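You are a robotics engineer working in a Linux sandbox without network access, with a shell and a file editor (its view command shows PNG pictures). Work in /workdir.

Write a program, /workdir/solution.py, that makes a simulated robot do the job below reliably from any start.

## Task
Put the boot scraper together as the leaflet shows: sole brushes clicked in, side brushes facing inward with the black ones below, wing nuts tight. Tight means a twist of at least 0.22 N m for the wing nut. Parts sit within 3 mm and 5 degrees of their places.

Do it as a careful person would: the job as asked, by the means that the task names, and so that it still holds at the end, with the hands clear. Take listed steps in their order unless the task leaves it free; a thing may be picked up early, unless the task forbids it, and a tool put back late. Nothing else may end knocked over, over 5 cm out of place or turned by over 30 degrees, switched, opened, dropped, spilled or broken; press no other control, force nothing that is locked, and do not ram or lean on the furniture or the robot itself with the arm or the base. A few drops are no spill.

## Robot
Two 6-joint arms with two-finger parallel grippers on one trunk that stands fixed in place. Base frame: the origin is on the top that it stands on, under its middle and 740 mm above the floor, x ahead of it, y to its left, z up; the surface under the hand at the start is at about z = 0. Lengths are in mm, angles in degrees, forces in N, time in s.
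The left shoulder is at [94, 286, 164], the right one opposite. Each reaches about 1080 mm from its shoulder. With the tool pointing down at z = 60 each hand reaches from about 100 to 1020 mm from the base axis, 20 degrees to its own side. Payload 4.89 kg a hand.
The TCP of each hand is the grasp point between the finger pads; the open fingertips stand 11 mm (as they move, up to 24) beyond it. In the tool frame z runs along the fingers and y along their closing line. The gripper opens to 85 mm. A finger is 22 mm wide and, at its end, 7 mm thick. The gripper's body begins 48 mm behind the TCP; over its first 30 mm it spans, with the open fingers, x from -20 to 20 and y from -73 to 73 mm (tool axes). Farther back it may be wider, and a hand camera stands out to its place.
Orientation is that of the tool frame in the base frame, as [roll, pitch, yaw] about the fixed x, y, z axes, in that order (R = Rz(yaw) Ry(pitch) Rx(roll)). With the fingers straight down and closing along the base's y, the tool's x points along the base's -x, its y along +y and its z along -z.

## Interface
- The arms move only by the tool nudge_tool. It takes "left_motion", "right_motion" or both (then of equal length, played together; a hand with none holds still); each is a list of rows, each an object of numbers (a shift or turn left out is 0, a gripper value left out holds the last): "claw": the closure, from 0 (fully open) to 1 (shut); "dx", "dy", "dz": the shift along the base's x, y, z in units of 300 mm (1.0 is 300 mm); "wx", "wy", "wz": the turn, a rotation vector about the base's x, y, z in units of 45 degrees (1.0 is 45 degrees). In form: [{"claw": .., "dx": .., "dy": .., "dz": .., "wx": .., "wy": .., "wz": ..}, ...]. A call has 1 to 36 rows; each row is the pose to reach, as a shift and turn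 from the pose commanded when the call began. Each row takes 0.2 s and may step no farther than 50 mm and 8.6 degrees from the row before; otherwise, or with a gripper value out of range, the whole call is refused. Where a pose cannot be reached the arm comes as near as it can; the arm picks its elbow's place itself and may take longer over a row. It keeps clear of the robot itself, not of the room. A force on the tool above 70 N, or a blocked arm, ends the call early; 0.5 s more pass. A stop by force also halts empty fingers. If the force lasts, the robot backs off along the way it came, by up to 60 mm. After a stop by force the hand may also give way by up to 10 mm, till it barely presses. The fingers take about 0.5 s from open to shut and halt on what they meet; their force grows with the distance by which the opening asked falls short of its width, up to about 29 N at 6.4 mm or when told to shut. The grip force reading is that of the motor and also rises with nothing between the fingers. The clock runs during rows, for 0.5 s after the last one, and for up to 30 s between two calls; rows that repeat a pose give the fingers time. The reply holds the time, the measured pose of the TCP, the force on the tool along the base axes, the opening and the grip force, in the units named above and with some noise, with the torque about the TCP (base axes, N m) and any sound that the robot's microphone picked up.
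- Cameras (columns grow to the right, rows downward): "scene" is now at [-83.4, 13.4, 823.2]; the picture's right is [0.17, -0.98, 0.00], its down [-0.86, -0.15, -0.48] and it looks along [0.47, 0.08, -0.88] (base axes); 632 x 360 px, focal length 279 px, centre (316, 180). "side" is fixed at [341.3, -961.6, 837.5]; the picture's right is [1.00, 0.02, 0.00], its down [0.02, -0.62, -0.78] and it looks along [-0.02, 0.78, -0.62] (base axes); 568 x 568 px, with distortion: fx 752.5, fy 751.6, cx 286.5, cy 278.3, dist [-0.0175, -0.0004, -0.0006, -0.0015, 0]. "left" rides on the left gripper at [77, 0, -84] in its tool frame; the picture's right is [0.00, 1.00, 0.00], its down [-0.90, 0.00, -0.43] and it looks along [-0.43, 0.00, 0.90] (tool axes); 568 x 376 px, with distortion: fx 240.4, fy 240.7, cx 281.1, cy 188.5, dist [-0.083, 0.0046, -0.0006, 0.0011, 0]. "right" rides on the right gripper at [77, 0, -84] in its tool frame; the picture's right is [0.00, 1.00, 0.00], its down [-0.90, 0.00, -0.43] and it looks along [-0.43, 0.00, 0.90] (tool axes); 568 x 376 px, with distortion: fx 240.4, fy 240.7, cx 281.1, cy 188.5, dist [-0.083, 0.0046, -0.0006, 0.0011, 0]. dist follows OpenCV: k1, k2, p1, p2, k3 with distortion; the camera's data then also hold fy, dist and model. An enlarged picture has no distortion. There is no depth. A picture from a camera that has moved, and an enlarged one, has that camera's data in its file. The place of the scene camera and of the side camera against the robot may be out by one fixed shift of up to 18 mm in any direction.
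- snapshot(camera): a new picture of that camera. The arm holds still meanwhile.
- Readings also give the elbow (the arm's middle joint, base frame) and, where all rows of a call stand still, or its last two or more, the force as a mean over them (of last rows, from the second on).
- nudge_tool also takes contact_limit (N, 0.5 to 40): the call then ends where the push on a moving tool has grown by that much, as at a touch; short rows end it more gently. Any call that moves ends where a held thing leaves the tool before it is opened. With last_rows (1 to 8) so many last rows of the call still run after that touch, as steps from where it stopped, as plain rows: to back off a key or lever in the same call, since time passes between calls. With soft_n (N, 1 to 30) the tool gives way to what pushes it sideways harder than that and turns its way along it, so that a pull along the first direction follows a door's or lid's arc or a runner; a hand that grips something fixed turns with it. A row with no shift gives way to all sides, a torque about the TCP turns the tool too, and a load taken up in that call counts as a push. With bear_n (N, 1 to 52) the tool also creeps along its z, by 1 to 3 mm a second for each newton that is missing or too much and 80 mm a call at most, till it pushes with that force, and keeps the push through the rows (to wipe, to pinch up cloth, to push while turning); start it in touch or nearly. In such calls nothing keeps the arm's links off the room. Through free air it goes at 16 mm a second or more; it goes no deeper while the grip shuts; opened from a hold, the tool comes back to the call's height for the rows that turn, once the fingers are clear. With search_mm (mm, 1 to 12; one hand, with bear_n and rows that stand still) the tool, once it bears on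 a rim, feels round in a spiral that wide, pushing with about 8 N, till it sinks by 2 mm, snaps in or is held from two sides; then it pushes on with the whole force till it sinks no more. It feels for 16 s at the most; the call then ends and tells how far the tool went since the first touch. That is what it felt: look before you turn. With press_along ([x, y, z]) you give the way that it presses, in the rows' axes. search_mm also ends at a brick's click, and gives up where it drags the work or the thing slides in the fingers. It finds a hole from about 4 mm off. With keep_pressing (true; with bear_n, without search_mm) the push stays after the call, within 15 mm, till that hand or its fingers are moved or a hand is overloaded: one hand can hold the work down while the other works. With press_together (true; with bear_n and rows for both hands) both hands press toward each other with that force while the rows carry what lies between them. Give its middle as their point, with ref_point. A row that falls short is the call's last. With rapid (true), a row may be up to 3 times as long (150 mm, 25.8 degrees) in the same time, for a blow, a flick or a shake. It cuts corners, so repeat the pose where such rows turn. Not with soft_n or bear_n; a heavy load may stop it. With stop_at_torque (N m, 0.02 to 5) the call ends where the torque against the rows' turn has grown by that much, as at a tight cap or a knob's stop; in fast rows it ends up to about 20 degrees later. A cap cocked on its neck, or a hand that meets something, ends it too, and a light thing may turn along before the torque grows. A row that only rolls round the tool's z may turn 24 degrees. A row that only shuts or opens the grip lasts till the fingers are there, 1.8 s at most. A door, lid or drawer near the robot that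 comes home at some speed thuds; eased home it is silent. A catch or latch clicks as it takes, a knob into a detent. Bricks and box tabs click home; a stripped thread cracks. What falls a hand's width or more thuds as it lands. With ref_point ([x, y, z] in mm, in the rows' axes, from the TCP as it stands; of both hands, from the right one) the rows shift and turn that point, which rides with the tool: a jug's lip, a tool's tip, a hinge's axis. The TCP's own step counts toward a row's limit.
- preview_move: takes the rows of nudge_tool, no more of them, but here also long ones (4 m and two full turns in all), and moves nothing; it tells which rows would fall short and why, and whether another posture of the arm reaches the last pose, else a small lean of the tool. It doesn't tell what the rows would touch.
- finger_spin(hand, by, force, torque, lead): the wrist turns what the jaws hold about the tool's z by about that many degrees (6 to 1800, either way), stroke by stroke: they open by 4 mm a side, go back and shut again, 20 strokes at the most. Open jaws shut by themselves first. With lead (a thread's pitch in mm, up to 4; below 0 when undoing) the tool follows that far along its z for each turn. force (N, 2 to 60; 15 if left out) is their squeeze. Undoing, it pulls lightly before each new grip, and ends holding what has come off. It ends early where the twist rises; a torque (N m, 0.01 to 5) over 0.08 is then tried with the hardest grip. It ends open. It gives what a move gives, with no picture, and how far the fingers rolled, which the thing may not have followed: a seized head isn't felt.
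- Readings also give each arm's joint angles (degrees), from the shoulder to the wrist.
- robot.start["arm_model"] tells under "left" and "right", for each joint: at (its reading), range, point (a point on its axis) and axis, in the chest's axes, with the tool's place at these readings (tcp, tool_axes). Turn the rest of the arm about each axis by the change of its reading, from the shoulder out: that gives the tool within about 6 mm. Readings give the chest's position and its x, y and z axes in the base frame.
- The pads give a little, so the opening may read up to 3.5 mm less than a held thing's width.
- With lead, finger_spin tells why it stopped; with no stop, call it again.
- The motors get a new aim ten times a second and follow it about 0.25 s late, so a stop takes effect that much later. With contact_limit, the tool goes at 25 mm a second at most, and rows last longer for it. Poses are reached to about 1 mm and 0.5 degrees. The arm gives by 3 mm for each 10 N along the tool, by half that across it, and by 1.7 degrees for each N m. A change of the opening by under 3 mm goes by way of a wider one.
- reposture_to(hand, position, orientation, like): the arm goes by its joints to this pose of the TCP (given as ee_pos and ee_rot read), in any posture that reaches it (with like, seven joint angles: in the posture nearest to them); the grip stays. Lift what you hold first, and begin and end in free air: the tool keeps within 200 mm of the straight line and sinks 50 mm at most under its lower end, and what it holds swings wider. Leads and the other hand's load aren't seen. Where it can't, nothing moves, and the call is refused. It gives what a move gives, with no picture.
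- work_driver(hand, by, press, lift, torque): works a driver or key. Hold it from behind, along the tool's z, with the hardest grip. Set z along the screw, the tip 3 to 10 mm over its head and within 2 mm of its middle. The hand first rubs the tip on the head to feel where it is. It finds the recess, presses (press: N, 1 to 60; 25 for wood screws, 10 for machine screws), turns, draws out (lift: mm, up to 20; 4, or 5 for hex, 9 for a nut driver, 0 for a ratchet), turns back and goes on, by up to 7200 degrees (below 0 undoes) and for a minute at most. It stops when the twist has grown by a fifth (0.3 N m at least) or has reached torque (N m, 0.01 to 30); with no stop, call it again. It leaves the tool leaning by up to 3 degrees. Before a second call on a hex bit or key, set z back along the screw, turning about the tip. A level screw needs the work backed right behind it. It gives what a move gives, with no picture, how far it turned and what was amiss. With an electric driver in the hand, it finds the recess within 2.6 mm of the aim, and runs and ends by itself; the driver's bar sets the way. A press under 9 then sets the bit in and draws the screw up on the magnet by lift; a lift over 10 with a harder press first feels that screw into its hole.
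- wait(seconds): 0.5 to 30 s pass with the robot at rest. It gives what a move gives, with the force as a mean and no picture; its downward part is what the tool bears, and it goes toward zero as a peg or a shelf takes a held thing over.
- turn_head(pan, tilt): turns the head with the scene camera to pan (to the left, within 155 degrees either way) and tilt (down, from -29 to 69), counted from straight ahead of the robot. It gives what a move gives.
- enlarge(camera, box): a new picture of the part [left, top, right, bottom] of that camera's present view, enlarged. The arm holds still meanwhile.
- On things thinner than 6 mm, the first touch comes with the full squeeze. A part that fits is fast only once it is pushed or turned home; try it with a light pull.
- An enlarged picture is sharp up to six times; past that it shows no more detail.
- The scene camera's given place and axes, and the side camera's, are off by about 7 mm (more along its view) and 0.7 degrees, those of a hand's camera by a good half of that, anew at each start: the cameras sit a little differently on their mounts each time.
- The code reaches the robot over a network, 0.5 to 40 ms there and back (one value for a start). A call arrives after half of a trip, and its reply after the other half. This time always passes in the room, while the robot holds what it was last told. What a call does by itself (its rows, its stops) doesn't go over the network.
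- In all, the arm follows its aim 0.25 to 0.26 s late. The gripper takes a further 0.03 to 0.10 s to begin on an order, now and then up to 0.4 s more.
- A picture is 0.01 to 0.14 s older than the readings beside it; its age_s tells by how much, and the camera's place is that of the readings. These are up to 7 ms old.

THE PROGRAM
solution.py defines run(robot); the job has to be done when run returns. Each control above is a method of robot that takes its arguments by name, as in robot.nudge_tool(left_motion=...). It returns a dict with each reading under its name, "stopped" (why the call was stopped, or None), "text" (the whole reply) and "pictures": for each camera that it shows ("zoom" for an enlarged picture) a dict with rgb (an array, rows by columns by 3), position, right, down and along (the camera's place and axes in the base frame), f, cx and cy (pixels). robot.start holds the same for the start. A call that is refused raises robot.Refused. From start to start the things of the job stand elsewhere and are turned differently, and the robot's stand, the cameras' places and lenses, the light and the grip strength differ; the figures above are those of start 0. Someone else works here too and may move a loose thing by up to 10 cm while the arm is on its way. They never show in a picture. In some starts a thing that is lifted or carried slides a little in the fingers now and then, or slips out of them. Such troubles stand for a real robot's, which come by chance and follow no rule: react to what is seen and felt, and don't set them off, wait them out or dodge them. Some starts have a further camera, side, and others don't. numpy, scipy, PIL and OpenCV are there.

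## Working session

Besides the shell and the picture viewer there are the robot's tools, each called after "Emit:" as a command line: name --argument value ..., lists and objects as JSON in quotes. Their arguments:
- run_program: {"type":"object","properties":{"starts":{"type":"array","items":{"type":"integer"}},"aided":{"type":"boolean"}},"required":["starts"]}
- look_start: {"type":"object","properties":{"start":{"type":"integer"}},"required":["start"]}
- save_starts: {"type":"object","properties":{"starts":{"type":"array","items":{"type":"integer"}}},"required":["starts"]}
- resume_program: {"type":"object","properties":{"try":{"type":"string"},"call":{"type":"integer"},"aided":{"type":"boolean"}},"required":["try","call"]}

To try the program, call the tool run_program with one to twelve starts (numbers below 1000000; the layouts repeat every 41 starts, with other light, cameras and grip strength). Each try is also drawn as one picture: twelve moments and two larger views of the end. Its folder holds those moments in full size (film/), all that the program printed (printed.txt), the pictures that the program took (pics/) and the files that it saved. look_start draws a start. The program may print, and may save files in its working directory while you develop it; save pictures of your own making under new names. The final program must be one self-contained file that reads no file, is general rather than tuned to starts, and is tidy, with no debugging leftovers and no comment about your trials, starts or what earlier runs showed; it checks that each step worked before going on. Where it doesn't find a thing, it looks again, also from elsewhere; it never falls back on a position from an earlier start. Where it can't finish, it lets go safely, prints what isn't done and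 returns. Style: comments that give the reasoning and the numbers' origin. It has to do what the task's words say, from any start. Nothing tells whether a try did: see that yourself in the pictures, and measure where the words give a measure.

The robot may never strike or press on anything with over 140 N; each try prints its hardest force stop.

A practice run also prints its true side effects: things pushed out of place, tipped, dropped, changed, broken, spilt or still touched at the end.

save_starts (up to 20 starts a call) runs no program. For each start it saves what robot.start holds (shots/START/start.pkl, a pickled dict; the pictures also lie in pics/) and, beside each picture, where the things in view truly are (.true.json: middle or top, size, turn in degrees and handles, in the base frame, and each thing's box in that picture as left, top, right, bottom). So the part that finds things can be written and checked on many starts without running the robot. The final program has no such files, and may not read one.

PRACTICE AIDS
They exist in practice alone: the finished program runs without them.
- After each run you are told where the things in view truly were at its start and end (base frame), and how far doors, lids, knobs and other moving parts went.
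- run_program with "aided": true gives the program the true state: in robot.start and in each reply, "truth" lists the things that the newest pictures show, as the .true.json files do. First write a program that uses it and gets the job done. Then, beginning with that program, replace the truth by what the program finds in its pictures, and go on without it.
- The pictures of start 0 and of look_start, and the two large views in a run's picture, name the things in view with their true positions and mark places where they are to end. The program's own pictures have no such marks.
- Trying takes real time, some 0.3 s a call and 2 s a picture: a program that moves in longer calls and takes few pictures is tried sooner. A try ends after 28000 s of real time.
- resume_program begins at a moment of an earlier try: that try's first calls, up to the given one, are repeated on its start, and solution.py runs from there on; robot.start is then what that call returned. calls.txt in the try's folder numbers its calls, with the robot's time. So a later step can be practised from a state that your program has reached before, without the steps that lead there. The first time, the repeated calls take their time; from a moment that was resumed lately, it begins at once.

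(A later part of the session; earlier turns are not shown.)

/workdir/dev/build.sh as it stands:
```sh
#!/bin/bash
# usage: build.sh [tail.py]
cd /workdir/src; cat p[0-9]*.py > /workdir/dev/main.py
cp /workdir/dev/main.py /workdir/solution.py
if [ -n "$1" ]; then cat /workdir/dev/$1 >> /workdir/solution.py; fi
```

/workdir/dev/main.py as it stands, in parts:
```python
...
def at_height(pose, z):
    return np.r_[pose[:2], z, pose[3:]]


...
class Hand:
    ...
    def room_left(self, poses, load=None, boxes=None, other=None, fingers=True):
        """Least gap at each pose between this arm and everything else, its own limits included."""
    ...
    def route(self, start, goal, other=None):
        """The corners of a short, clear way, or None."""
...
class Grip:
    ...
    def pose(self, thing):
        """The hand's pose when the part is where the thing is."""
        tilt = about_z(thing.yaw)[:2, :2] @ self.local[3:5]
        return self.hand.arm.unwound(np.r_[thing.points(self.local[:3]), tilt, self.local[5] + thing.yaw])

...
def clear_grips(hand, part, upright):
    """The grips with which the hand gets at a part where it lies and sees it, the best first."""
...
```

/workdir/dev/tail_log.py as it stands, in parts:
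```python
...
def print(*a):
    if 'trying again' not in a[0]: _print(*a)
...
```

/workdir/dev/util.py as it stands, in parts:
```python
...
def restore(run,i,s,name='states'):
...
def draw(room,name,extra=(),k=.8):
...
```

```bash
cd /workdir; cat src/p90_look.py; cat dev/util.py | head -120
```

```text
# ---------------------------------------------------------------- looking round

# Points to look down at, as x and the distance from the table's left edge; together they cover
# all of the table that the arms sweep over. Each look takes in a circle of this radius.
STATIONS = [(520, 170), (520, 430), (225, 430), (225, 170), (225, 690), (520, 690), (520, 950), (225, 950)]
LOOK_RADIUS = 235.0


def look_down(hands, xy, slant=(0, 0)):
    """A wide and an enlarged picture of the table round a point, or none if no hand gets there."""
    target = np.r_[xy, 20.0]
    left_first = xy[1] > hands[0].room.corner[1] - 560
    for hand in hands if left_first else hands[::-1]:
        found = hand.viewpoint(target, 400, 300, slant)
        if found is not None and hand.route(hand.aim, found[0]):
            hand.travel(found[0], 85)  # shut fingers would stand in the middle of the view
            return [hand.snapshot(), hand.zoom(target + on_table(ring(190, 18)))]
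    return []


def looks(hands, points):
    """Looks down at one point after the other, and yields each point with its pictures."""
    for xy in points:
        pictures = look_down(hands, xy)
        if pictures:
            yield xy, pictures


def stations(room, shift=(0, 0)):
    return [np.add((x, room.corner[1] - beside), shift) for x, beside in STATIONS]


def map_table(room, views):
    """Takes the table's corner and the easels from the views, and returns the table's plan."""
    pictures = [picture for _, pair in views for picture in pair]
    room.corner = table_corner(pictures)
    plan = Plan(pictures, (90, room.corner[1] - 1400), room.corner - 8, 0, 3.0)
    room.fixtures = easels(plan)
    return plan


def find_base(room, views, reach=LOOK_RADIUS):
    """The base as the first view shows it that surely does, else as the best one does, or None."""
    found = []
    for xy, pictures in views:
        found += find(BASE, pictures, xy, reach, room.furniture())
        if any(base.score > SURE_MATCH[BASE] for base in found):
            break
    if not found:
        return None
    base = max(found, key=lambda base: base.score)
    before = room.base or base
    return replace(base, yaw=before.yaw + wrap(base.yaw - before.yaw, 180))


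def glance_at_base(hand):
    base = hand.room.base
    return find_base(hand.room, [(base.xy, [hand.snapshot()])], 130) or base


def note_parts(room, xy, pictures, lost=None):
    """Brings the list of loose parts up to date with a view. One of the kind lost may lie anyhow."""
    seen = [trust(room, part) for kind in KIT
            for part in find(kind, pictures, xy, LOOK_RADIUS, room.furniture() + room.scraper())]
    if lost is not None:
        known = [part.xy for part in sure_parts(room)]
        seen = [replace(part, astray=part.kind is lost and not near(part.xy, known, 14)) for part in seen]
        strays = find_astray(room, lost, pictures[:1], xy, LOOK_RADIUS)
        seen += [replace(part, score=0.9 * part.score) for part in strays]  # one view tells less than several
    for part in room.loose:  # one that ought to show and does not gives way to the next that is found
        if norm(part.xy - xy) < 150 and pictures[0].shows(part.corners()).all():
            part.score *= 1 if near(part.xy, [other.xy for other in seen], 12) else 0.6
    room.loose = sort_out(seen + room.loose, room.missing)
    for part in sure_parts(room):  # it may have been taken for clutter before
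        room.clutter = [shape for shape in room.clutter if box_distance(on_table(part.xy), [shape]) > 0]


def stud_views(hand):
    """Takes the hand to four poses of unlike yaw, lean and height over the base, or else near it."""
    base = hand.room.base
    for yaw, lean, z in ((-100, 0, 200), (-30, 25, 200), (30, -10, 260), (100, 13, 190)):
        # So far from the base's middle the hand has the studs' tops in the middle of its view.
        aside = CAMERA_AT[0] - (z - CAMERA_AT[2] - STUD_TOP) * np.tan(np.radians(SIGHT - lean))
        changes = np.array(list(itertools.product((0, -20, 20), (0, 50, 100), (0, 60), range(0, 360, 60))))
        poses = hand.arm.unwound([make_pose(base.xy + aside * heading(yaw + turn) + shift * heading(way),
                                            z + higher, yaw + turn, lean) for turn, shift, higher, way in changes])
        best = hand.first_clear(poses, np.abs(changes[:, :3]).sum(1))
        if best is not None:
            view = [poses[best]]
        else:
            slant = 25 * heading(direction(hand.arm.shoulder[:2] - base.xy) + 0.6 * yaw)
            view = hand.viewpoint(stud_tops(base).mean(0), z + 60, slant=slant)
        if view and hand.route(hand.aim, view[0]):
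            hand.travel(view[0])
            yield


def studs_in_view(hand, pose, base):
    """The indices of the studs whose tops are bare and show from a pose."""
    view = hand.view(pose)
    if hand.grip is not None:
        view.hide(hand.grip.part(pose).corners(3))
    for part in hand.room.loose:
        if part.z + part.kind.height > STUD_TOP - 10:
            view.hide(part.corners(3))
    capped = [place.xy for place in hand.room.filled if place.kind is NUT]
    return [index for index, top in enumerate(stud_tops(base))
            if tuple(STUDS[index]) not in capped and view.shows(top + on_table(ring(6))).all()]


def sight_studs(hand, base, reach):
    return [sighting for index in studs_in_view(hand, hand.pose, base)
            for sighting in sight_stud(hand.zoom([stud_tops(base)[index]]), base, index, reach)]


def calibrate(hands):
    """Finds from the studs how the cameras sit and which way round the base lies. Tells if all fits."""
    room, ways = hands[0].room, {0: [], 180: []}
    room.studs_known, yaw = False, room.base.yaw
    for hand in hands[::-1]:
        hand.camera.mount = np.zeros(6)
        for _ in stud_views(hand):
            # The base as this very view shows it tells best where the studs are in the pictures.
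            seen = glance_at_base(hand)
            seen = replace(seen, yaw=yaw + wrap(seen.yaw - yaw, 180))
            room.base = room.base if room.studs_known else seen
            # The studs stand 15 mm off the plate's middle, so they show only for the right way round.
            for turn in ways:
                if len(ways[turn]) + 3 > len(ways[180 - turn]):
                    ways[turn] += sight_studs(hand, replace(seen, yaw=seen.yaw + turn), 12)
        turn, sightings = max(ways.items(), key=lambda way: len(way[1]))
        if len(sightings) >= 7:
            room.base = fit_base(replace(seen, yaw=seen.yaw + turn), sightings, [either.camera for either in hands])
            room.studs_known = True
    fitting = [sighting.picture.camera for sighting in sightings if norm(sighting.miss(room.base)) < 0.6]
    return len(fitting) > 0.8 * len(sightings) and all(fitting.count(hand.camera) >= 7 for hand in hands)


def look_past(hand, xy):
    """Pictures of a point under an arm, which stands still while the other one takes them."""
    hand.berth, hand.parked = hand.pose, True
    try:
        return look_down([hand.other], xy, (20, 15 * hand.arm.inward))
    except Trouble:
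        return []
    finally:
        hand.berth, hand.parked = hand.berths[0], False


def survey(hands):
    room = hands[0].room
    first = [hand.picture_from(hand.robot.start["pictures"][hand.side]) for hand in hands]
    for picture in first:
        learn_table_tint(picture)
    room.corner = table_corner(first)
    # The kit lies on the left. Before that arm swings, it has to know of any studs beside its heel.
    ahead = hands[0].arm.shoulder[:2] + [200, 0]
    room.base = find_base(room, [(ahead, first[:1] + look_past(hands[0], ahead))])
    hemmed_in = room.base and hands[0].arm.heel_gaps(ALL_ROUND, room.scraper()).min() < 3
    for shift in ((0, 0), (40, -50), (-40, 50)):
        try:
            views = list(looks(hands, stations(room, shift)))
            map_table(room, views)
            room.base = find_base(room, views) or room.base
            if room.base and (calibrate(hands) or calibrate(hands)):
                views = list(looks(hands, stations(room))) if hemmed_in else views  # the arm is freer now
                break
        except Trouble as trouble:
            print(f"{trouble}; trying again")
    else:
        raise Trouble("the base and its studs were not found")
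    plan = map_table(room, views)  # once more, now that the cameras are known
    for view in views:
        note_parts(room, *view)
    elsewhere = plan.seen & (box_distance(on_table(plan.xy), room.boxes()) > 25)
    room.foreign = {material: plan.xy[elsewhere & (share > 0.7)] for material, share in surfaces(plan).items()}
    room.clutter = clutter(plan, room.boxes())


def go_to_view(hands, target, distance, slant=(0, 0)):
    """Takes a hand to where its camera has that view of a point. Returns the hand, or None."""
    views = [(*view, hand) for hand in hands if (view := hand.viewpoint(target, distance, slant=slant))]
    for pose, _, hand in sorted(views, key=lambda view: view[1] + 8 * view[2].parked):
        if hand.route(hand.aim, pose):
            hand.travel(pose, 85)
            return hand
    return None


def look_round(hands, kind, xy, reach):
    """Parts of a kind near a point, however they lie, as they show from above and from three sides."""
    room, pictures = hands[0].room, []
    on_scraper = box_distance(on_table(xy), room.scraper()) < reach
    target = np.r_[xy, 40.0 if on_scraper else 15.0]
    for slant in [(0, 0), *ring(24, 3)]:
        if hand := go_to_view(hands, target, 210 + reach, slant):
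            pictures.append(hand.zoom(target + on_table(ring(reach + kind.length / 2 + 25))))
    found = find_astray(room, kind, pictures, xy, reach, range(0, 103 if on_scraper else 43, 6)) if pictures else []
    return [part for part in found if part.score > 0.55 * SURE_MATCH[part.kind]]


def search(hands, kind, around=None):
    """Looks until all loose parts of a kind are known: round a point, on the scraper, and then everywhere."""
    room = hands[0].room

    def all_known():
        parts = [part for part in room.loose if part.kind.standing is kind]
        return sum(part.score > 0.7 * SURE_MATCH[part.kind] for part in parts) >= room.missing(kind)

    for xy, reach in ((around, 120), (room.base.xy, 170)):
        if xy is not None:
            room.loose = sort_out(look_round(hands, kind, xy, reach) + room.loose, room.missing)
            if all_known():
                return
    room.searches += 1
    for view in looks(hands, stations(room, 50 * heading(110 * room.searches))):
        note_parts(room, *view, kind)
        if all_known():
            return


def look_closely(hands, part):
    """How a part that has gone astray lies. It is astray no more if it stands on the table."""
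    room, seen = hands[0].room, part
    for _ in range(3):
        before, found = seen, look_round(hands, part.kind.standing, seen.xy, 45)
        if not found:
            break
        seen = found[0]
        if norm(seen.xy - before.xy) < 30:
            # A nut on its wing tips looks upright, except in the look from close by that it has failed.
            if seen.kind is NUT and not seen.z and near(seen.xy, [other.xy for other in room.let_downs], 6):
                seen = replace(seen, kind=UPSIDE_DOWN[NUT])
            stands = not seen.z and not seen.kind.tipped_from and seen.score >= 0.9 * SURE_MATCH[seen.kind]
            return replace(seen, astray=not stands)
    raise PartMissing(f"the {part.kind.name} is not where it seemed to be", part)


def look_at_end(hands, bar):
    """The bar as it stands on end. Only from here does it show which of its edges is the top one."""
    top = bar.points(bar.kind.height * UP)
    if hand := go_to_view(hands, top, 170):
        picture = hand.zoom(top + on_table(ring(40)))
        fits = [measure(picture, replace(bar, yaw=bar.yaw + turn), END_OUTLINE, 8, 8) for turn in (0, 180)]
        seen = max(fits, key=lambda fit: fit.score)
        if seen.score > 0.4:
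            return replace(seen, score=1.0)
    raise PartLost("the scraper bar has not stayed standing on end", bar)


def stud_lookout(hand, over, tried):
    """A pose near the one over the base from which the studs show, above all those under that one."""
    base = hand.room.base
    poses = over + np.pad(grid(spread(75, 7), spread(75, 7)), ((0, 0), (0, 4)))
    poses = [pose for pose in poses[hand.room_left(poses) >= min(MARGIN, hand.room_left(over)[0])]
             if all(stride(pose - other) > 30 for other in tried)]
    worth = np.where(norm(stud_tops(base)[:, :2] - over[:2]) < 60, 150, 30)
    return min(poses, key=lambda pose: stride(pose - over) - worth[studs_in_view(hand, pose, base)].sum(), default=over)


def base_by_studs(hand, guess, reach, point):
    """The base as its studs show it, within reach of a guess, or None. Studs near a point count most."""
    sightings = [replace(sighting, weight=100 / (60 + norm(stud_tops(guess)[sighting.index, :2] - point)))
                 for sighting in sight_studs(hand, guess, reach)]
    least = np.clip(len(studs_in_view(hand, hand.pose, guess)), 1, 2)  # two check each other
    for count in range(len(sightings), least - 1, -1):
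        for some in itertools.combinations(sightings, count):
            base = fit_base(guess, some)
            if max(norm(sighting.miss(base)) for sighting in some) < 0.8:
                return base
    return None


def locate_base(hand, over):
    """Measures the base anew from about a pose over it; it is loose, and pressing on it can shift it."""
    room, tried = hand.room, []
    for reach in (4, 8, 12):
        tried.append(stud_lookout(hand, over, tried))
        hand.travel(tried[-1])
        base = (base_by_studs(hand, room.base, reach, over[:2])
                or base_by_studs(hand, glance_at_base(hand), 12, over[:2]))
        if base:
            room.base = base
            return
    raise BaseLost("the studs are not where they were")


def inspect(hand, part):
    """A part measured from close by. Its yaw stays near the old one if it looks the same both ways."""
    kind, room = part.kind, hand.room
    period, seen = PATTERNS[kind][1], part
    for _ in range(3):  # a part far off the picture's middle may reach beyond its border
        before, picture = seen, hand.zoom(seen.corners(24))
        found = find(kind, [picture], seen.xy, 14, room.furniture())
        if not found:
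            break
        seen = replace(found[0], yaw=part.yaw + (wrap(found[0].yaw - part.yaw, period) if period else 0))
        if norm(seen.xy - before.xy) < 12:
            fitted = measure(picture, seen, OUTLINES[kind], (12, 4) if kind in (BLACK, YELLOW) else 4, TURN_REACH[kind])
            if fitted.score < LEAST_FIT[kind]:
                break
            aslant = abs(hand.pose[3:5] @ heading(part.yaw)) > 4  # then a sole's bristles hide one of its edges
            return replace(seen if kind is SOLE and aslant else fitted, score=1.0)
    raise PartMissing(f"the {kind.name} is not where it was", part)
import numpy as np, cv2, pickle, json, glob, os
from scipy.spatial.transform import Rotation as Rot
def project(pic,P):
    P=np.atleast_2d(P)-pic['position']
    z=P@pic['along']; x=P@pic['right']/z; y=P@pic['down']/z
    bad=z<=0
    if 'dist' in pic and pic['dist'] is not None:
        k1,k2,p1,p2,k3=pic['dist']; r2=x*x+y*y; g=1+k1*r2+k2*r2*r2; bad|=r2>3.5
        x,y=x*g+2*p1*x*y+p2*(r2+2*x*x), y*g+p1*(r2+2*y*y)+2*p2*x*y
    o=np.c_[pic['f']*x+pic['cx'],pic.get('fy',pic['f'])*y+pic['cy']]; o[bad]=-1e4
    return o
def rays(pic,uv):
    uv=np.atleast_2d(np.array(uv,float))
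    K=np.array([[pic['f'],0,pic['cx']],[0,pic.get('fy',pic['f']),pic['cy']],[0,0,1]])
    n=cv2.undistortPointsIter(uv[:,None],K,np.array(pic.get('dist',np.zeros(5)),float),None,None,(3,40,1e-9))[:,0]
    return n[:,:1]*pic['right']+n[:,1:]*pic['down']+pic['along']
def onplane(pic,uv,z):
    d=rays(pic,uv); return pic['position']+d*((z-pic['position'][2])/d[:,2:])
def ortho(pic,x0,x1,y0,y1,res,z=0):
    xs=np.arange(x1,x0,-res); ys=np.arange(y1,y0,-res)
    X,Y=np.meshgrid(xs,ys,indexing='ij')
    uv=project(pic,np.c_[X.ravel(),Y.ravel(),np.full(X.size,z)]).reshape(*X.shape,2).astype(np.float32)
    return cv2.remap(pic['rgb'],uv[...,0],uv[...,1],cv2.INTER_LINEAR)
def loadpic(path):
    d=json.load(open(path[:-4]+'.json'))
    d={k:(np.array(v,float) if isinstance(v,list) else v) for k,v in d.items()}
    d['rgb']=cv2.imread(path)[:,:,::-1].copy(); return d
def start(s): return pickle.load(open(f'/workdir/shots/{s if int(s)<102 else int(s)%41}/start.pkl','rb'))
def truth(s):
    T={}
    for f in glob.glob(f'/workdir/shots/{s}/pics/*.true.json'):
        for t in json.load(open(f))['things']: T[(t['name'],tuple(t['centre']))]=t
    return list(T.values())
def grid(ims,n,size=None):
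    if size: ims=[cv2.resize(i,size,interpolation=cv2.INTER_AREA) for i in ims]
    ims=[np.dstack([i]*3) if i.ndim==2 else i for i in ims]
    while len(ims)%n: ims.append(np.zeros_like(ims[0]))
    return np.vstack([np.hstack(ims[i:i+n]) for i in range(0,len(ims),n)])
def save(name,im): cv2.imwrite('/workdir/v/'+name+'.png',im[:,:,::-1] if im.ndim==3 else im)
def unpack(d,cams):
    import main as M
    p=M.Picture.__new__(M.Picture)
    p.rgb=cv2.imdecode(d['img'],1); p.camera=cams[d['side']]
    p.given_place,p.given_axes,p.focal,p.centre,p.distortion=d['place'],d['axes'],d['focal'],d['centre'],d['dist']
    p.hidden=np.unpackbits(d['hidden'])[:p.rgb.shape[0]*p.rgb.shape[1]].reshape(p.rgb.shape[:2])*255
    p.meta=d; return p
NAMES={'sole brush':'SOLE','scraper bar':'BAR','spacer sleeve':'SLEEVE','stiff side brush':'BLACK','soft side brush':'YELLOW','wing nut':'NUT','scraper base':'BASE'}
def thing_of(t):
    import main as M
    k=getattr(M,NAMES[t['name']])
    return M.Thing(k,np.array(t['centre'][:2],float),t['yaw']-(90 if k in (M.SOLE,M.BLACK,M.YELLOW) else 0),t['foot_top_z'][0])
def load(path):
    import main as M
    D=pickle.load(open(path,'rb')); cams={'left':M.Camera(),'right':M.Camera()}
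    P=[unpack(d,cams) for d in D['pics']]
    for p in P:
        if p.meta['tag']=='first': M.learn_table_tint(p)
    things=[]
    for t in D['truth']:
        t=thing_of(t)
        if not any(o.kind is t.kind and np.linalg.norm(o.xy-t.xy)<10 for o in things): things.append(t)
    return P,things,cams
def refit(F):
    import main as M
    out=[]
    for b in F[::2]:
        if abs(b[4]-96.5)>.1: return F
        h=np.array(b[2:4]); yaw=M.direction(h); front=np.array(b[:2])-93.5*h
        out+=[M.box(front+73.5*h,yaw,153,2*b[5],265,wedge=True),M.box(front+200*h,yaw,100,2*b[5],265)]
    return out
def world(s):
    import main as M
    d=pickle.load(open('/workdir/dev/rooms.pkl','rb'))[s]; room=M.Room(); room.studs_known=True; room.corner,room.fixtures,room.clutter=d['corner'],refit(d['fixtures']),d['clutter']
    K={k.name:k for k in list(M.KIT)+[M.BASE]}; T=[M.Thing(K[n],xy,yaw) for n,xy,yaw in d['things']]
    room.base=[t for t in T if t.kind is M.BASE][0]; room.loose=[t for t in T if t.kind is not M.BASE]
    class R: pass
    R.start=start(s); R.start.setdefault('text','')
    L,Rr=M.Hand(R,'left',room),M.Hand(R,'right',room); L.other,Rr.other=Rr,L
    return room,(L,Rr)
def run_pics(run):
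    import main as M
    K=kinds(); out=[]
    for d in pickle.load(open(f'/workdir/runs/{run}/data.pkl','rb')):
        cam=M.Camera(); cam.mount=d['mount']; cam.table_tint=d['tint']; p=unpack(d,{d['side']:cam})
        for key in('base','held','arg'):
            v=d.get(key); setattr(p,key,M.Thing(K[v[0]],v[1],v[2],v[3]) if isinstance(v,tuple) else v)
        p.tag,p.n,p.pose=d['tag'],d['n'],d['pose']; out.append(p)
    return out
def drawn(p,thing=None,outline=None,text=''):
    import main as M
    im=p.rgb.copy(); im[p.hidden>0]=im[p.hidden>0]*.7+[0,0,40]
    if thing is not None:
        for u in p.project(thing.points((outline or M.OUTLINES[thing.kind]).edges[:,:3])): cv2.circle(im,tuple(np.round(u).astype(int)),1,(255,0,0),-1)
    cv2.putText(im,'%d %s'%(p.n,text),(5,20),0,.7,(255,255,0),2); return im
def replay_room(run,s):
    import main as M
    P=run_pics(run); room,H=world(s); L=[p for p in P if p.tag=='look_down'][:16]
    last={p.meta['side']:p.camera.mount for p in P}
    for p in L: p.camera.mount=last[p.meta['side']]
    views=[(L[i].arg,L[i:i+2]) for i in range(0,len(L),2)]
    room.base=[p for p in P if p.tag=='inspect'][0].base; room.loose=[]; room.clutter=[]
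    plan=M.map_table(room,views)
    for v in views: M.note_parts(room,*v)
    room.clutter=M.clutter(plan,room.boxes())
    return room,H
def restore(run,i,s,name='states'):
    import main as M, itertools
    d=pickle.load(open(f'/workdir/runs/{run}/{name}.pkl','rb'))[i]
    K=kinds()
    room=M.Room(); room.studs_known=True; room.corner,room.fixtures,room.clutter=d['corner'],refit(d['fixtures']),d['clutter']
    T=lambda v:M.Thing(K[v[0]],*v[1:])
    room.base=T(d['base']); room.loose=[T(v) for v in d['loose']]; A=list(itertools.chain(*M.STEPS)); room.filled=[A[i] for i in d['filled']]; room.foreign=d.get('foreign',room.foreign)
    if not isinstance(room.foreign,dict): room.foreign=foreign_of(run,room)
    class R: pass
    R.start=start(s); R.start.setdefault('text','')
    L,Rr=M.Hand(R,'left',room),M.Hand(R,'right',room); L.other,Rr.other=Rr,L
    for h,v in zip((L,Rr),d['hands']): h.pose,h.aim,h.shunned=v['pose'],v['aim'],v['shunned']; h.heel=M.direction(h.arm.spheres(h.pose)[0][0,M.HEEL]-h.arm.shoulder)
    return room,(L,Rr),d

def kinds():
```

```bash
cd /workdir; cat dev/tail_log.py; cat dev/tr.sh; grep -n -i "trouble\|lost\|trying" runs/035_start257/log.txt | cut -c1-200 | head -30; ls runs/035_start257 | head -30
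```

```text
import pickle, time, traceback
np.set_printoptions(precision=1,suppress=True,linewidth=200)
OUT=open('log.txt','w',buffering=1); CALLS=open('all.txt','w',buffering=1)
NAMES={'sole brush':SOLE,'scraper bar':BAR,'spacer sleeve':SLEEVE,'stiff side brush':BLACK,'soft side brush':YELLOW,'wing nut':NUT,'scraper base':BASE}
G=dict(n=0,t=0,truth=[],pics=[],tag='',real=time.time())
_print=print
def print(*a):
    if 'trying again' not in a[0]: _print(*a)
def say(*a):
    s='%4d %5.0f '%(G['n'],G['t'])+' '.join(('%.2f'%x if isinstance(x,(float,np.floating)) else str(x)) for x in a); _print(s,file=OUT); _print(s,file=CALLS)
class Spy:
    def __init__(s,robot): s.r=robot; s.start=robot.start; s.Refused=robot.Refused
    def __getattr__(s,n):
        def f(**k):
            r=getattr(s.r,n)(**k); G['n']+=1; G['t']=r.get('time_s',G['t'])
            if n in('snapshot','enlarge'): G['truth']=r.get('truth',[])
            if n=='nudge_tool':
                side='left' if 'left_motion' in k else 'right'; rows=k[side+'_motion']
                heard=[l for l in r['text'].splitlines() if l.startswith('heard')]
                _print('   %d %.1f %s r%d'%(G['n'],G['t'],side[0],len(rows)),{a:b for a,b in k.items() if 'motion' not in a} or '',r[side+'_ee_pos'],r[side+'_ee_rot'],'F',r[side+'_wrist_force'],'M',r[side+'_moment'],'w',r[side+'_gripper_width'],(r['stopped'] or '')[:110],heard or '',file=CALLS)
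                if 'leant' in r['text']: say('   ! LEANT',[l for l in r['text'].splitlines() if 'leant' in l])
                if heard or (r['stopped'] and not re.search('torque grew|as much as was asked',r['stopped'])): say('   !',heard,r['stopped'])
                if 'search_mm' in k: say('   search:',[l for l in r['text'].splitlines() if not re.match('(left|right|time|chest|head)',l)])
            return r
        return f
import re
def true(kind,xy):
    c=[t for t in G['truth'] if NAMES.get(t['name']) is kind.standing]
    if not c: return None
    t=min(c,key=lambda t:norm(np.array(t['centre'])-xy))
    return np.array(t['centre'],float),t['yaw']-(90 if kind.standing in (SOLE,BLACK,YELLOW) else 0),t.get('tilt',0)
def off(thing,yaw):
    t=true(thing.kind,thing.points([0,0,thing.kind.height/2]))
    if t is None: return ''
    return 'true-est %s dz %.1f yaw %.1f tilt %s'%((t[0][:2]-thing.xy)@about_z(yaw)[:2,:2],t[0][2]-thing.z-(50 if thing.kind is BASE else thing.kind.height/2),0 if thing.kind is SLEEVE else wrap(t[1]-thing.yaw,180),t[2])
def pack(p,hand,tag,**k):
    return dict(tag=tag,n=G['n'],side=hand.side,pose=hand.pose,width=hand.width,img=cv2.imencode('.jpg',p.rgb,[cv2.IMWRITE_JPEG_QUALITY,97,cv2.IMWRITE_JPEG_SAMPLING_FACTOR,cv2.IMWRITE_JPEG_SAMPLING_FACTOR_444])[1],hidden=np.packbits(p.hidden),
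      place=p.given_place,axes=p.given_axes,focal=p.focal,centre=p.centre,dist=p.distortion,mount=hand.camera.mount,tint=hand.camera.table_tint,truth=G['truth'],**k)
def nm(k): return ('E.' if k is BAR_ON_END else 'U.' if k in UPSIDE_DOWN.values() else 'L.' if k.tipped_from else '')+k.name
def flat(t): return None if t is None else (nm(t.kind),t.xy,t.yaw,t.z)
def brief(p): return '%s%s (%.0f %.0f z%.0f y%.0f) %.2f'%('*'*p.astray,nm(p.kind)[:8],*p.xy,p.z,p.yaw,p.score)
def _pic(name):
    old=getattr(Hand,name)
    def new(self,*a):
        p=old(self,*a); G['pics'].append(pack(p,self,G['tag'],how=name,base=flat(self.room.base),held=flat(self.grip and self.grip.part(self.pose)),arg=G.get('arg'),filled=len(self.room.filled))); return p
    setattr(Hand,name,new)
_pic('zoom'); _pic('snapshot')
def hook(name,before=None,after=None):
    old=globals()[name]
    def new(*a,**k):
        tag=G['tag']; G['tag']=name
        if before: before(*a,**k)
        try: r=old(*a,**k)
        except Trouble as e:
            if not getattr(e,'said',0): say('TROUBLE in',name,':',e); e.said=1
            raise
        finally: G['tag']=tag
        if after: after(r,*a,**k)
        return r
    globals()[name]=new
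hook('calibrate',after=lambda r,h:say('calibrate',r,h[0].room.base.xy,h[0].room.base.yaw,h[0].room.base.z,off(h[0].room.base,0)))
hook('survey',after=lambda r,h:say('survey',h[0].room.corner,len(h[0].room.clutter),[(p.kind.name[:4],*np.round(p.xy).astype(int).tolist(),round(float(p.score),2)) for p in h[0].room.loose if p.score<SURE_MATCH[p.kind]],len(h[0].room.loose)))
hook('look_down',before=lambda h,xy,s=0:G.update(arg=xy))
hook('search',before=lambda h,k,n=None:say('search',k.name,n),after=lambda r,h,k,n=None:say('  known',[brief(p) for p in h[0].room.loose if p.kind.standing is k]))
hook('locate_base',before=lambda h,o:G.update(b=h.room.base),after=lambda r,h,o:say('  base',h.room.base.xy-G['b'].xy,h.room.base.yaw-G['b'].yaw,off(h.room.base,0)))
hook('inspect',before=lambda h,p,**k:G.update(arg=flat(p)),after=lambda r,h,p,**k:say('  inspect',r.xy-p.xy,r.yaw-p.yaw,off(r,h.pose[5])))
hook('seen_in_hand',after=lambda r,h:say('  in hand',np.array2string(r,precision=2),'w',h.width,off(h.grip.part(h.pose),h.pose[5])))
hook('pick_up',before=lambda g,p:say('PICK',g.hand.side,brief(p),'local',g.local,'open',g.opening,'cost',g.cost))
hook('put_down',after=lambda r,h,p=None:say('PUT',brief(h.room.loose[-1])))
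hook('pull_base',before=lambda h:say('PULL',h[0].room.base.xy,h[0].room.base.yaw),after=lambda r,h:say('  pulled',h[0].room.base.xy,h[0].room.base.yaw))
hook('best_pull',after=lambda r,h,z:say('  plan',r[0],r[1],r[2].side,r[3],'->',towed(h[0].room.base,r[0],r[1])[-1].xy,towed(h[0].room.base,r[0],r[1])[-1].yaw))
hook('look_past')
hook('find_base',after=lambda r,room,*a:room.base is None and say('first base',r and brief(r),r and off(r,0)))
_fb=fit_base
def fit_base(b,s,c=()):
    r=_fb(b,s,c)
    if c: say('  fit',[[round(float(norm(x.miss(r))),1) for x in s if x.picture.camera is k] for k in c],[k.mount for k in c],off(r,0))
    return r
G['states']=[]
def state(H):
    r=H[0].room
    return dict(n=G['n'],corner=r.corner,fixtures=r.fixtures,clutter=list(r.clutter),base=flat(r.base),loose=[flat(p)+(p.score,p.astray) for p in r.loose],foreign=r.foreign,filled=[[i for i,q in enumerate(itertools.chain(*STEPS)) if q==p][0] for p in r.filled],
        hands=[dict(pose=h.pose,aim=h.aim,shunned=list(h.shunned),grip=h.grip and (h.grip.kind.name,h.grip.local,h.grip.opening,h.grip.width)) for h in H])
class Enough(Exception): pass
def count(*a):
    G['troubles']=G.get('troubles',0)+1
    if a: G['states'].append(state(a[0]))
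    if G['troubles']>LIMIT: raise Enough()
hook('line_up'); hook('recover',before=count); hook('advance',before=lambda *a: G['t']>MAXT and (G.update(troubles=99),count()))
hook('slide_in',after=lambda r,h,home:say('  slide',r,h.pose[2]-home[2],'calls',G['n']-G['n0'],'xy',(h.pose-home)[:2]@about_z(home[5])[:2,:2]),before=lambda *a:G.update(n0=G['n']))
hook('thread_on',after=lambda r,h:say('  thread',r,h.pose[2],'calls',G['n']-G['n0']),before=lambda *a:G.update(n0=G['n']))
LIMIT=12; MAXT=1900
hook('click_in',after=lambda r,h:say('  click',r,h.grip.part(h.pose).z-13))
hook('start_nut',after=lambda r,h:say('  start nut',r,h.grip.part(h.pose).z))
hook('tighten',after=lambda r,h,f:say('  tight',(f[2]-h.pose[2])/.625,h.moment[2]))
hook('look_closely',before=lambda h,p:(G.update(arg=flat(p)),say('CLOSE',brief(p))),after=None)
hook('look_at_end',before=lambda h,p:(G.update(arg=flat(p)),say('END?',brief(p))),after=lambda r,h,p:say('  on end',brief(r),r.xy-p.xy,off(r,r.yaw),true(r.kind,np.r_[r.xy,65])))
hook('press_home',after=lambda r,h,p:r and say('PRESSED',brief(p)))
hook('look_round',before=lambda h,k,xy,reach:G.update(arg=np.r_[xy,reach,list(KIT).index(k)],rounds=G.get('rounds',[])+[state(h)]),after=lambda r,h,k,xy,reach:say('  round',xy,reach,[brief(p)+' '+off(p,p.yaw) for p in r[:2]]))
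hook('shove',after=lambda r,h,p:say('SHOVE',r,brief(p)))
hook('press_on',after=lambda r,h,p:say('  press',r,p.kind.name,p.xy))
hook('fit',after=lambda r,h,p,y:say('FITTED',p.kind.name,p.xy))
_run=run
def run(robot):
    try: _run(Spy(robot))
    except Enough: say('ENOUGH'); _print('dev limit')
    except BaseException:
        say(traceback.format_exc()); raise
    finally:
        say('END cpu',time.process_time(),'real',time.time()-G['real'],'pics',len(G['pics'])); pickle.dump(G['pics'],open('data.pkl','wb')); pickle.dump(G['states'],open('states.pkl','wb')); pickle.dump(G.get('rounds',[]),open('rounds.pkl','wb'))
#!/bin/bash
# tr.sh RUN [from] [to]: the log without routine lines
awk -v a=${2:-0} -v b=${3:-99999} '$1>=a && $1<=b' /workdir/runs/$1/log.txt | grep -v -E "  base \[|  in hand|  inspect|  click True|  slide True|  thread True|  start nut True|  tight|heard: snap|calibrate|local .* cost .*xx" | sed -E 's/ +/ /g; s/ local .*open/ o/; s/TROUBLE in/T/; s/true-est/t-e/; s/A force.*//' | awk '!/PICK/ || /\*/ || 1' | cut -c1-${W:-150}
10:  90   124 TROUBLE in locate_base : the sole brush has slipped out of the fingers
20: 152   242 TROUBLE in put_down : the sole brush has slipped out of the fingers
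33: 233   409 TROUBLE in look_closely : the sole brush is not where it seemed to be
40: 286   502 TROUBLE in look_closely : the sole brush is not where it seemed to be
72: 468   839 TROUBLE in fit : the scraper bar did not go home
105: 599  1075 TROUBLE in pick_up : no clear way for the left arm
107: 599  1075 TROUBLE in pick_up : no clear way for the left arm
109: 599  1075 TROUBLE in pick_up : no clear way for the left arm
111: 599  1075 TROUBLE in pick_up : no clear way for the left arm
113: 599  1075 TROUBLE in pick_up : no clear way for the left arm
115: 599  1075 TROUBLE in pick_up : no clear way for the left arm
117: 599  1075 TROUBLE in pick_up : no clear way for the left arm
119: 599  1075 TROUBLE in pick_up : no clear way for the left arm
all.txt
calls.txt
data.pkl
film
film.png
log.txt
pics
printed.txt
rounds.pkl
solution.py
states.pkl
```

```bash
cd /workdir; sed -n 95,110p runs/035_start257/log.txt | cut -c1-220; cat > dev/t70.py <<'EOF'
import sys; sys.path.insert(0,'/workdir/dev')
import numpy as np, main as M, util as U, time
np.set_printoptions(precision=1,suppress=True,linewidth=200)
room,H,d=U.restore('035_start257',-1,11)
print(d['n'],[ (p.kind.name,p.xy) for p in room.loose if p.kind is M.SLEEVE], room.corner)
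p=[p for p in room.loose if p.kind is M.SLEEVE][0]
for h in H:
    print(h.side,h.pose)
    gs=M.clear_grips(h,p,False)
    print(len(gs))
    for g in gs[:12]:
        goal=M.at_height(g.pose(p),M.TRAVEL_Z)
        t=time.time(); r=h.route(h.aim,goal)
        print(g.cost,g.pose(p),h.room_left(goal),r is not None,time.time()-t, h.route(h.berths[0],goal) is not None)
U.draw(room,'a')
EOF
dev/build.sh tail_log.py; python3 dev/t70.py
```

```text
 573  1024   thread True 54.50 calls 5
 575  1029 FITTED sleeve (np.float64(95.0), np.float64(-35.0))
 575  1029 PICK left sleeve (397 477 z0 y0) 1.00 local [ 0.   0.  28.3  0.   0.   0. ] open 36 cost 42.29
 579  1041   inspect [0.9 1.4] 0.00 true-est [ 0.5 -0.2] dz 0.0 yaw 0.0 tilt 0
 583  1047   in hand [0.   0.29 0.63] w 18.00 true-est [0.5 0.2] dz 0.0 yaw 0.0 tilt 0
 589  1054   base [0.4 0.2] -0.05 true-est [ 0.9 -0.4] dz -0.5 yaw 0.4 tilt 0
 591  1058   in hand [0.42 0.33 0.57] w 18.00 true-est [0.5 0.7] dz -0.2 yaw 0.0 tilt 0
 597  1071   thread True 54.10 calls 5
 599  1075 FITTED sleeve (np.float64(95.0), np.float64(65.0))
 599  1075 PICK left sleeve (570 383 z0 y0) 1.00 local [  7.3   7.3  28.7  -8.5   8.5 225. ] open 36 cost 51.41
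 599  1075 TROUBLE in pick_up : no clear way for the left arm
 599  1075 PICK left sleeve (570 383 z0 y0) 1.00 local [  7.3   7.3  28.7  -8.5   8.5 225. ] open 36 cost 51.41
 599  1075 TROUBLE in pick_up : no clear way for the left arm
 599  1075 PICK left sleeve (570 383 z0 y0) 1.00 local [  7.3   7.3  28.7  -8.5   8.5 225. ] open 36 cost 51.41
 599  1075 TROUBLE in pick_up : no clear way for the left arm
 599  1075 PICK left sleeve (570 383 z0 y0) 1.00 local [  7.3   7.3  28.7  -8.5   8.5 225. ] open 36 cost 51.41
599 [('sleeve', array([570.3, 383.5]))] [688. 584.]
left [338.3  36.  180.9  -0.1   0.   -0.3]
35
51.4057 [ 577.7  390.8   28.7   -8.5    8.5 -135. ] [0.] False 10.403170585632324 True
51.4057 [563.  390.8  28.7  -8.5  -8.5 -45. ] [12.2] True 0.33017587661743164 True
55.071777 [565.1 392.5  28.7 -10.4  -6.  -60. ] [5.3] True 0.2605772018432617 True
57.1904 [563.  390.8  28.7  -8.5  -8.5 -45. ] [12.2] True 0.3293013572692871 True
58.337097 [ 577.7  390.8   28.7   -8.5    8.5 -135. ] [0.] False 10.195563554763794 True
66.07178 [565.1 392.5  28.7 -10.4  -6.  -60. ] [5.3] True 0.32180237770080566 True
66.538574 [558.5 390.3  29.8 -12.  -20.8 -30. ] [9.3] True 0.026923179626464844 True
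74.09274 [558.5 390.3  29.8 -12.  -20.8 150. ] [9.3] True 0.5051651000976562 True
74.510895 [558.5 390.3  29.8 -12.  -20.8 150. ] [9.3] True 0.4585299491882324 True
74.510895 [558.5 390.3  29.8 -12.  -20.8 -30. ] [9.3] True 0.03003668785095215 True
93.941895 [551.9 388.4  29.6 -12.4 -46.4 165. ] [9.3] True 0.034555673599243164 True
96.00058 [558.6 386.6  29.6 -12.4 -46.4 165. ] [3.4] True 0.27361416816711426 True
right [ 309.9 -319.6  618.7    0.1   -0.4    0. ]
0
```

```bash
cd /workdir; W=190 dev/tr.sh 035_start254 0 200; awk '$1>=126 && $1<=142' runs/035_start254/all.txt | cut -c1-260
```

```text
 3 4 first base None None
 29 28 first base base (301 85 z0 y6) 0.90 t-e [2.8 1.3] dz 0.0 yaw 0.7 tilt 0
 51 46 fit [[], [0.2, 0.1, 0.1, 0.2, 0.1, 0.1, 0.1, 0.2, 0.1, 0.1, 0.1, 0.1, 0.1, 0.0]] [array([-0., -0., -0., 0., -0., -0.]), array([-2.1, 3.3, 0.5, -0.1, -0. , 0.2])] t-e [0.5 1.1] dz 0.0 
 77 75 fit [[0.1, 0.1, 0.2, 0.3, 0.2, 0.4, 0.1, 0.2, 0.0, 0.0, 0.4, 0.3, 0.2, 0.2], [0.1, 0.0, 0.1, 0.4, 0.4, 0.4, 0.1, 0.2, 0.2, 0.0, 0.2, 0.2, 0.2, 0.1]] [array([ 1.3, 0. , 0.1, 0. , 0.2, 
 77 75 survey [736. 536.] 11 [('sole', 421, 502, 0.59)] 15
 77 75 PICK right sole bru (219 -277 z0 y11) 0.91 o 57 cost 28
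 94 141 PUT *sole bru (420 281 z0 y135) 1.00
 94 141 CLOSE *sole bru (420 281 z0 y135) 1.00
 102 150 round [420. 281.] 45 ['*sole bru (419 283 z0 y135) 0.93 t-e [-1.8 1.1] dz 0.0 yaw 0.2 tilt 0']
 102 150 PICK right sole bru (419 283 z0 y135) 0.93 o 52 cost 0
 124 194 FITTED sole brush (-31, 21)
 124 194 PICK left sole bru (421 502 z0 y170) 0.59 o 56 cost 89.62
 137 222 ! [] stopped in row 4 (left hand): the force on the tool passed its limit at 70 N (the readings are from after the stop); the commanded pose is now the measured one
 139 224 T pick_up : what the fingers hold does not come up like a sole brush
 141 228 search sole brush [406.5 500. ]
 152 249 round [406.5 500. ] 120 ['*sole bru (410 516 z0 y168) 0.98 t-e [-0.2 1.4] dz 0.0 yaw -0.1 tilt 0']
 152 249 known ['*sole bru (410 516 z0 y168) 0.98']
 152 249 CLOSE *sole bru (410 516 z0 y168) 0.98
 160 260 round [410.1 516.4] 45 ['*sole bru (410 516 z0 y168) 0.98 t-e [-0.6 1.4] dz 0.0 yaw -0.1 tilt 0']
 160 260 PICK left sole bru (410 516 z0 y168) 0.98 o 56 cost 166.33
 182 317 PUT *sole bru (420 281 z0 y135) 1.00
 182 317 CLOSE *sole bru (420 281 z0 y135) 1.00
 192 334 round [420. 281.] 45 ['*sole bru (413 284 z0 y137) 0.91 t-e [-1.4 2.1] dz 0.0 yaw -0.0 tilt 0']
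 192 334 PICK right sole bru (413 284 z0 y137) 0.91 o 52 cost 0
   126 204.4 l r20  [394.5, 454.3, 281.3] [-162.0, 14.1, -47.1] F [0.1, 0.2, 0.0] M [-0.02, 0.0, -0.01] w 56.5  
   127 207.5 l r13  [418.8, 494.5, 180.0] [-149.5, 0.2, -10.5] F [0.9, -0.2, -0.7] M [-0.05, -0.01, -0.01] w 56.5  
   128 211.4 l r12 {'contact_limit': 7.0} [421.3, 494.0, 107.9] [-150.0, 0.0, -10.4] F [-0.8, -0.1, 0.7] M [-0.04, 0.05, -0.01] w 56.5  
 130   211   inspect [-12.6   5.4] -2.00 true-est [0.8 2.8] dz 0.0 yaw 2.3 tilt 0
   131 214.1 l r8 {'contact_limit': 7.0} [405.3, 500.8, 78.1] [-150.0, -0.1, -11.9] F [-1.0, -0.5, 0.1] M [0.01, -0.02, 0.03] w 56.5  
   132 214.9 l r1  [406.6, 500.0, 77.8] [-150.0, -0.1, -12.4] F [-0.5, -1.2, 0.4] M [-0.02, 0.02, -0.01] w 56.5  
   133 217.7 l r9 {'contact_limit': 7.0} [406.9, 501.3, 37.9] [-150.3, 0.3, -12.4] F [0.1, 0.7, 0.6] M [0.02, -0.01, 0.01] w 56.5  
   134 218.4 l r1  [406.9, 501.2, 38.0] [-150.0, -0.1, -12.4] F [-0.1, -0.4, 0.1] M [0.0, -0.03, -0.02] w 56.5  
   135 219.2 l r1  [406.3, 499.9, 38.0] [-150.0, -0.1, -12.4] F [0.3, -0.1, -0.8] M [0.01, 0.03, 0.0] w 56.5  
   136 220.6 l r1  [406.9, 499.8, 39.5] [-149.9, -0.2, -12.4] F [-0.1, 0.7, 6.0] M [-0.05, 0.04, -0.01] w 41.5  
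   137 221.9 l r4 {'contact_limit': 12} [406.9, 499.8, 46.3] [-150.1, -0.1, -12.3] F [0.9, -1.4, 3.3] M [-0.05, 0.04, 0.05] w 35.2 stopped in row 4 (left hand): the force on the tool passed its limit at 70 N (the readings are from after the  
 137   222    ! [] stopped in row 4 (left hand): the force on the tool passed its limit at 70 N (the readings are from after the stop); the commanded pose is now the measured one
   138 223.0 l r3  [406.8, 499.9, 46.3] [-150.0, -0.1, -12.3] F [0.8, -1.6, 3.3] M [-0.07, 0.0, 0.02] w 35.2  
   139 224.0 l r1  [406.6, 499.9, 45.0] [-150.0, -0.1, -12.3] F [-0.1, -0.1, -0.1] M [0.01, 0.02, 0.01] w 43.3  
 139   224 TROUBLE in pick_up : what the fingers hold does not come up like a sole brush
   140 224.9 l r1  [406.6, 499.9, 45.0] [-150.0, -0.1, -12.3] F [-0.6, -0.8, -1.1] M [0.0, 0.01, -0.01] w 51.1  
   141 228.1 l r13  [406.1, 500.2, 181.0] [-150.0, -0.1, -12.4] F [0.0, -1.2, -0.1] M [-0.02, 0.0, 0.03] w 51.1  
 141   228 search sole brush [406.5 500. ]
   142 231.0 l r11  [351.3, 450.3, 239.0] [-167.4, -12.8, -1.5] F [-0.7, 0.3, -0.4] M [-0.04, 0.01, 0.0] w 85.3  
```

```bash
cd /workdir; for r in 035_start250 035_start257 035_start262; do echo == $r; grep -n -B6 -A1 "bar did not go home" runs/$r/log.txt | cut -c1-200; done
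```

```text
== 035_start250
25- 151   235 PICK left scraper  (468 175 z0 y103) 1.00 local [ 0.   0.  41.9  0.   0.   0. ] open 30 cost 0
26- 154   243   inspect [0.3 0.4] -0.38 true-est [-0.   0.2] dz 0.0 yaw -0.6 tilt 0
27- 159   249   in hand [0.29 0.06 0.41] w 11.90 true-est [-0.   0.1] dz 0.0 yaw -0.3 tilt 1
28- 164   256   base [-1.   0.4] 0.31 true-est [ 1.8 -0.7] dz -0.1 yaw -0.6 tilt 0
29- 169   263   in hand [-0.    0.02  0.36] w 11.90 true-est [-0.5  0. ] dz -0.2 yaw 0.2 tilt 0
30- 199   317   slide False 17.32 calls 28 xy [ 2.4 -0.5]
31: 199   317 TROUBLE in fit : the scraper bar did not go home
32- 207   340 PUT *scraper  (470 281 z0 y90) 1.00
--
35- 215   348 PICK left scraper  (469 281 z0 y90) 1.00 local [ 0.   0.  41.9  0.   0.   0. ] open 30 cost 0
36- 218   357   inspect [-0.1 -0.4] 0.43 true-est [0.3 0.2] dz 0.0 yaw -0.4 tilt 0
37- 226   366   in hand [0.47 0.07 0.42] w 11.90 true-est [0.3 0.1] dz 0.0 yaw -0.1 tilt 0
38- 231   373   base [0.6 0.3] -0.21 true-est [ 1.2 -1. ] dz -0.1 yaw -0.3 tilt 0
39- 233   378   in hand [-0.05  0.2   0.38] w 11.90 true-est [-0.3 -0.6] dz -6.7 yaw 0.5 tilt 0
40- 263   432   slide False 8.22 calls 28 xy [ 0.7 -0.4]
41: 263   432 TROUBLE in fit : the scraper bar did not go home
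42- 273   456 PUT *scraper  (470 281 z0 y90) 1.00
== 035_start257
66- 417   749 PICK right scraper  (437 197 z0 y98) 1.00 local [ 0.   0.  41.9  0.   0.   0. ] open 30 cost 0
67- 421   760   inspect [1.5 1.2] -0.05 true-est [0.1 0.7] dz 0.0 yaw 0.3 tilt 0
68- 426   767   in hand [-0.51 -0.69  0.39] w 12.00 true-est [-0.1 -0.2] dz 0.0 yaw 0.3 tilt 0
69- 431   773   base [-0.6 -0.6] -0.08 true-est [1.8 0.5] dz -0.5 yaw 0.4 tilt 0
70- 434   780   in hand [ 0.07 -0.04  0.33] w 12.00 true-est [ 0.7 -0.3] dz -0.2 yaw 0.5 tilt 0
71- 468   839   slide False 17.30 calls 31 xy [-1.7  0. ]
72: 468   839 TROUBLE in fit : the scraper bar did not go home
73- 476   862 PUT *scraper  (245 -221 z0 y0) 1.00
== 035_start262
34- 189   288 PICK left scraper  (470 154 z0 y88) 1.00 local [ -0.    0.   41.9  -0.    0.  180. ] open 30 cost 0
35- 193   298   inspect [-0.2  1. ] 0.03 true-est [0.6 0.2] dz 0.0 yaw -0.3 tilt 0
36- 197   304   in hand [-0.   -0.44  0.42] w 12.20 true-est [ 0.6 -0.3] dz 0.0 yaw -0.3 tilt 0
37- 202   311   base [-0.  -0.1] -0.02 true-est [-0.2 -1. ] dz -0.6 yaw -0.2 tilt 0
38- 204   317   in hand [-0.58  0.47  0.34] w 12.20 true-est [ 0.2 -0.2] dz -4.3 yaw -0.3 tilt 0
39- 229   359   slide False 7.71 calls 24 xy [ 0.2 -0.4]
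40: 229   359 TROUBLE in fit : the scraper bar did not go home
41- 238   383 PUT *scraper  (470 156 z0 y90) 1.00
```

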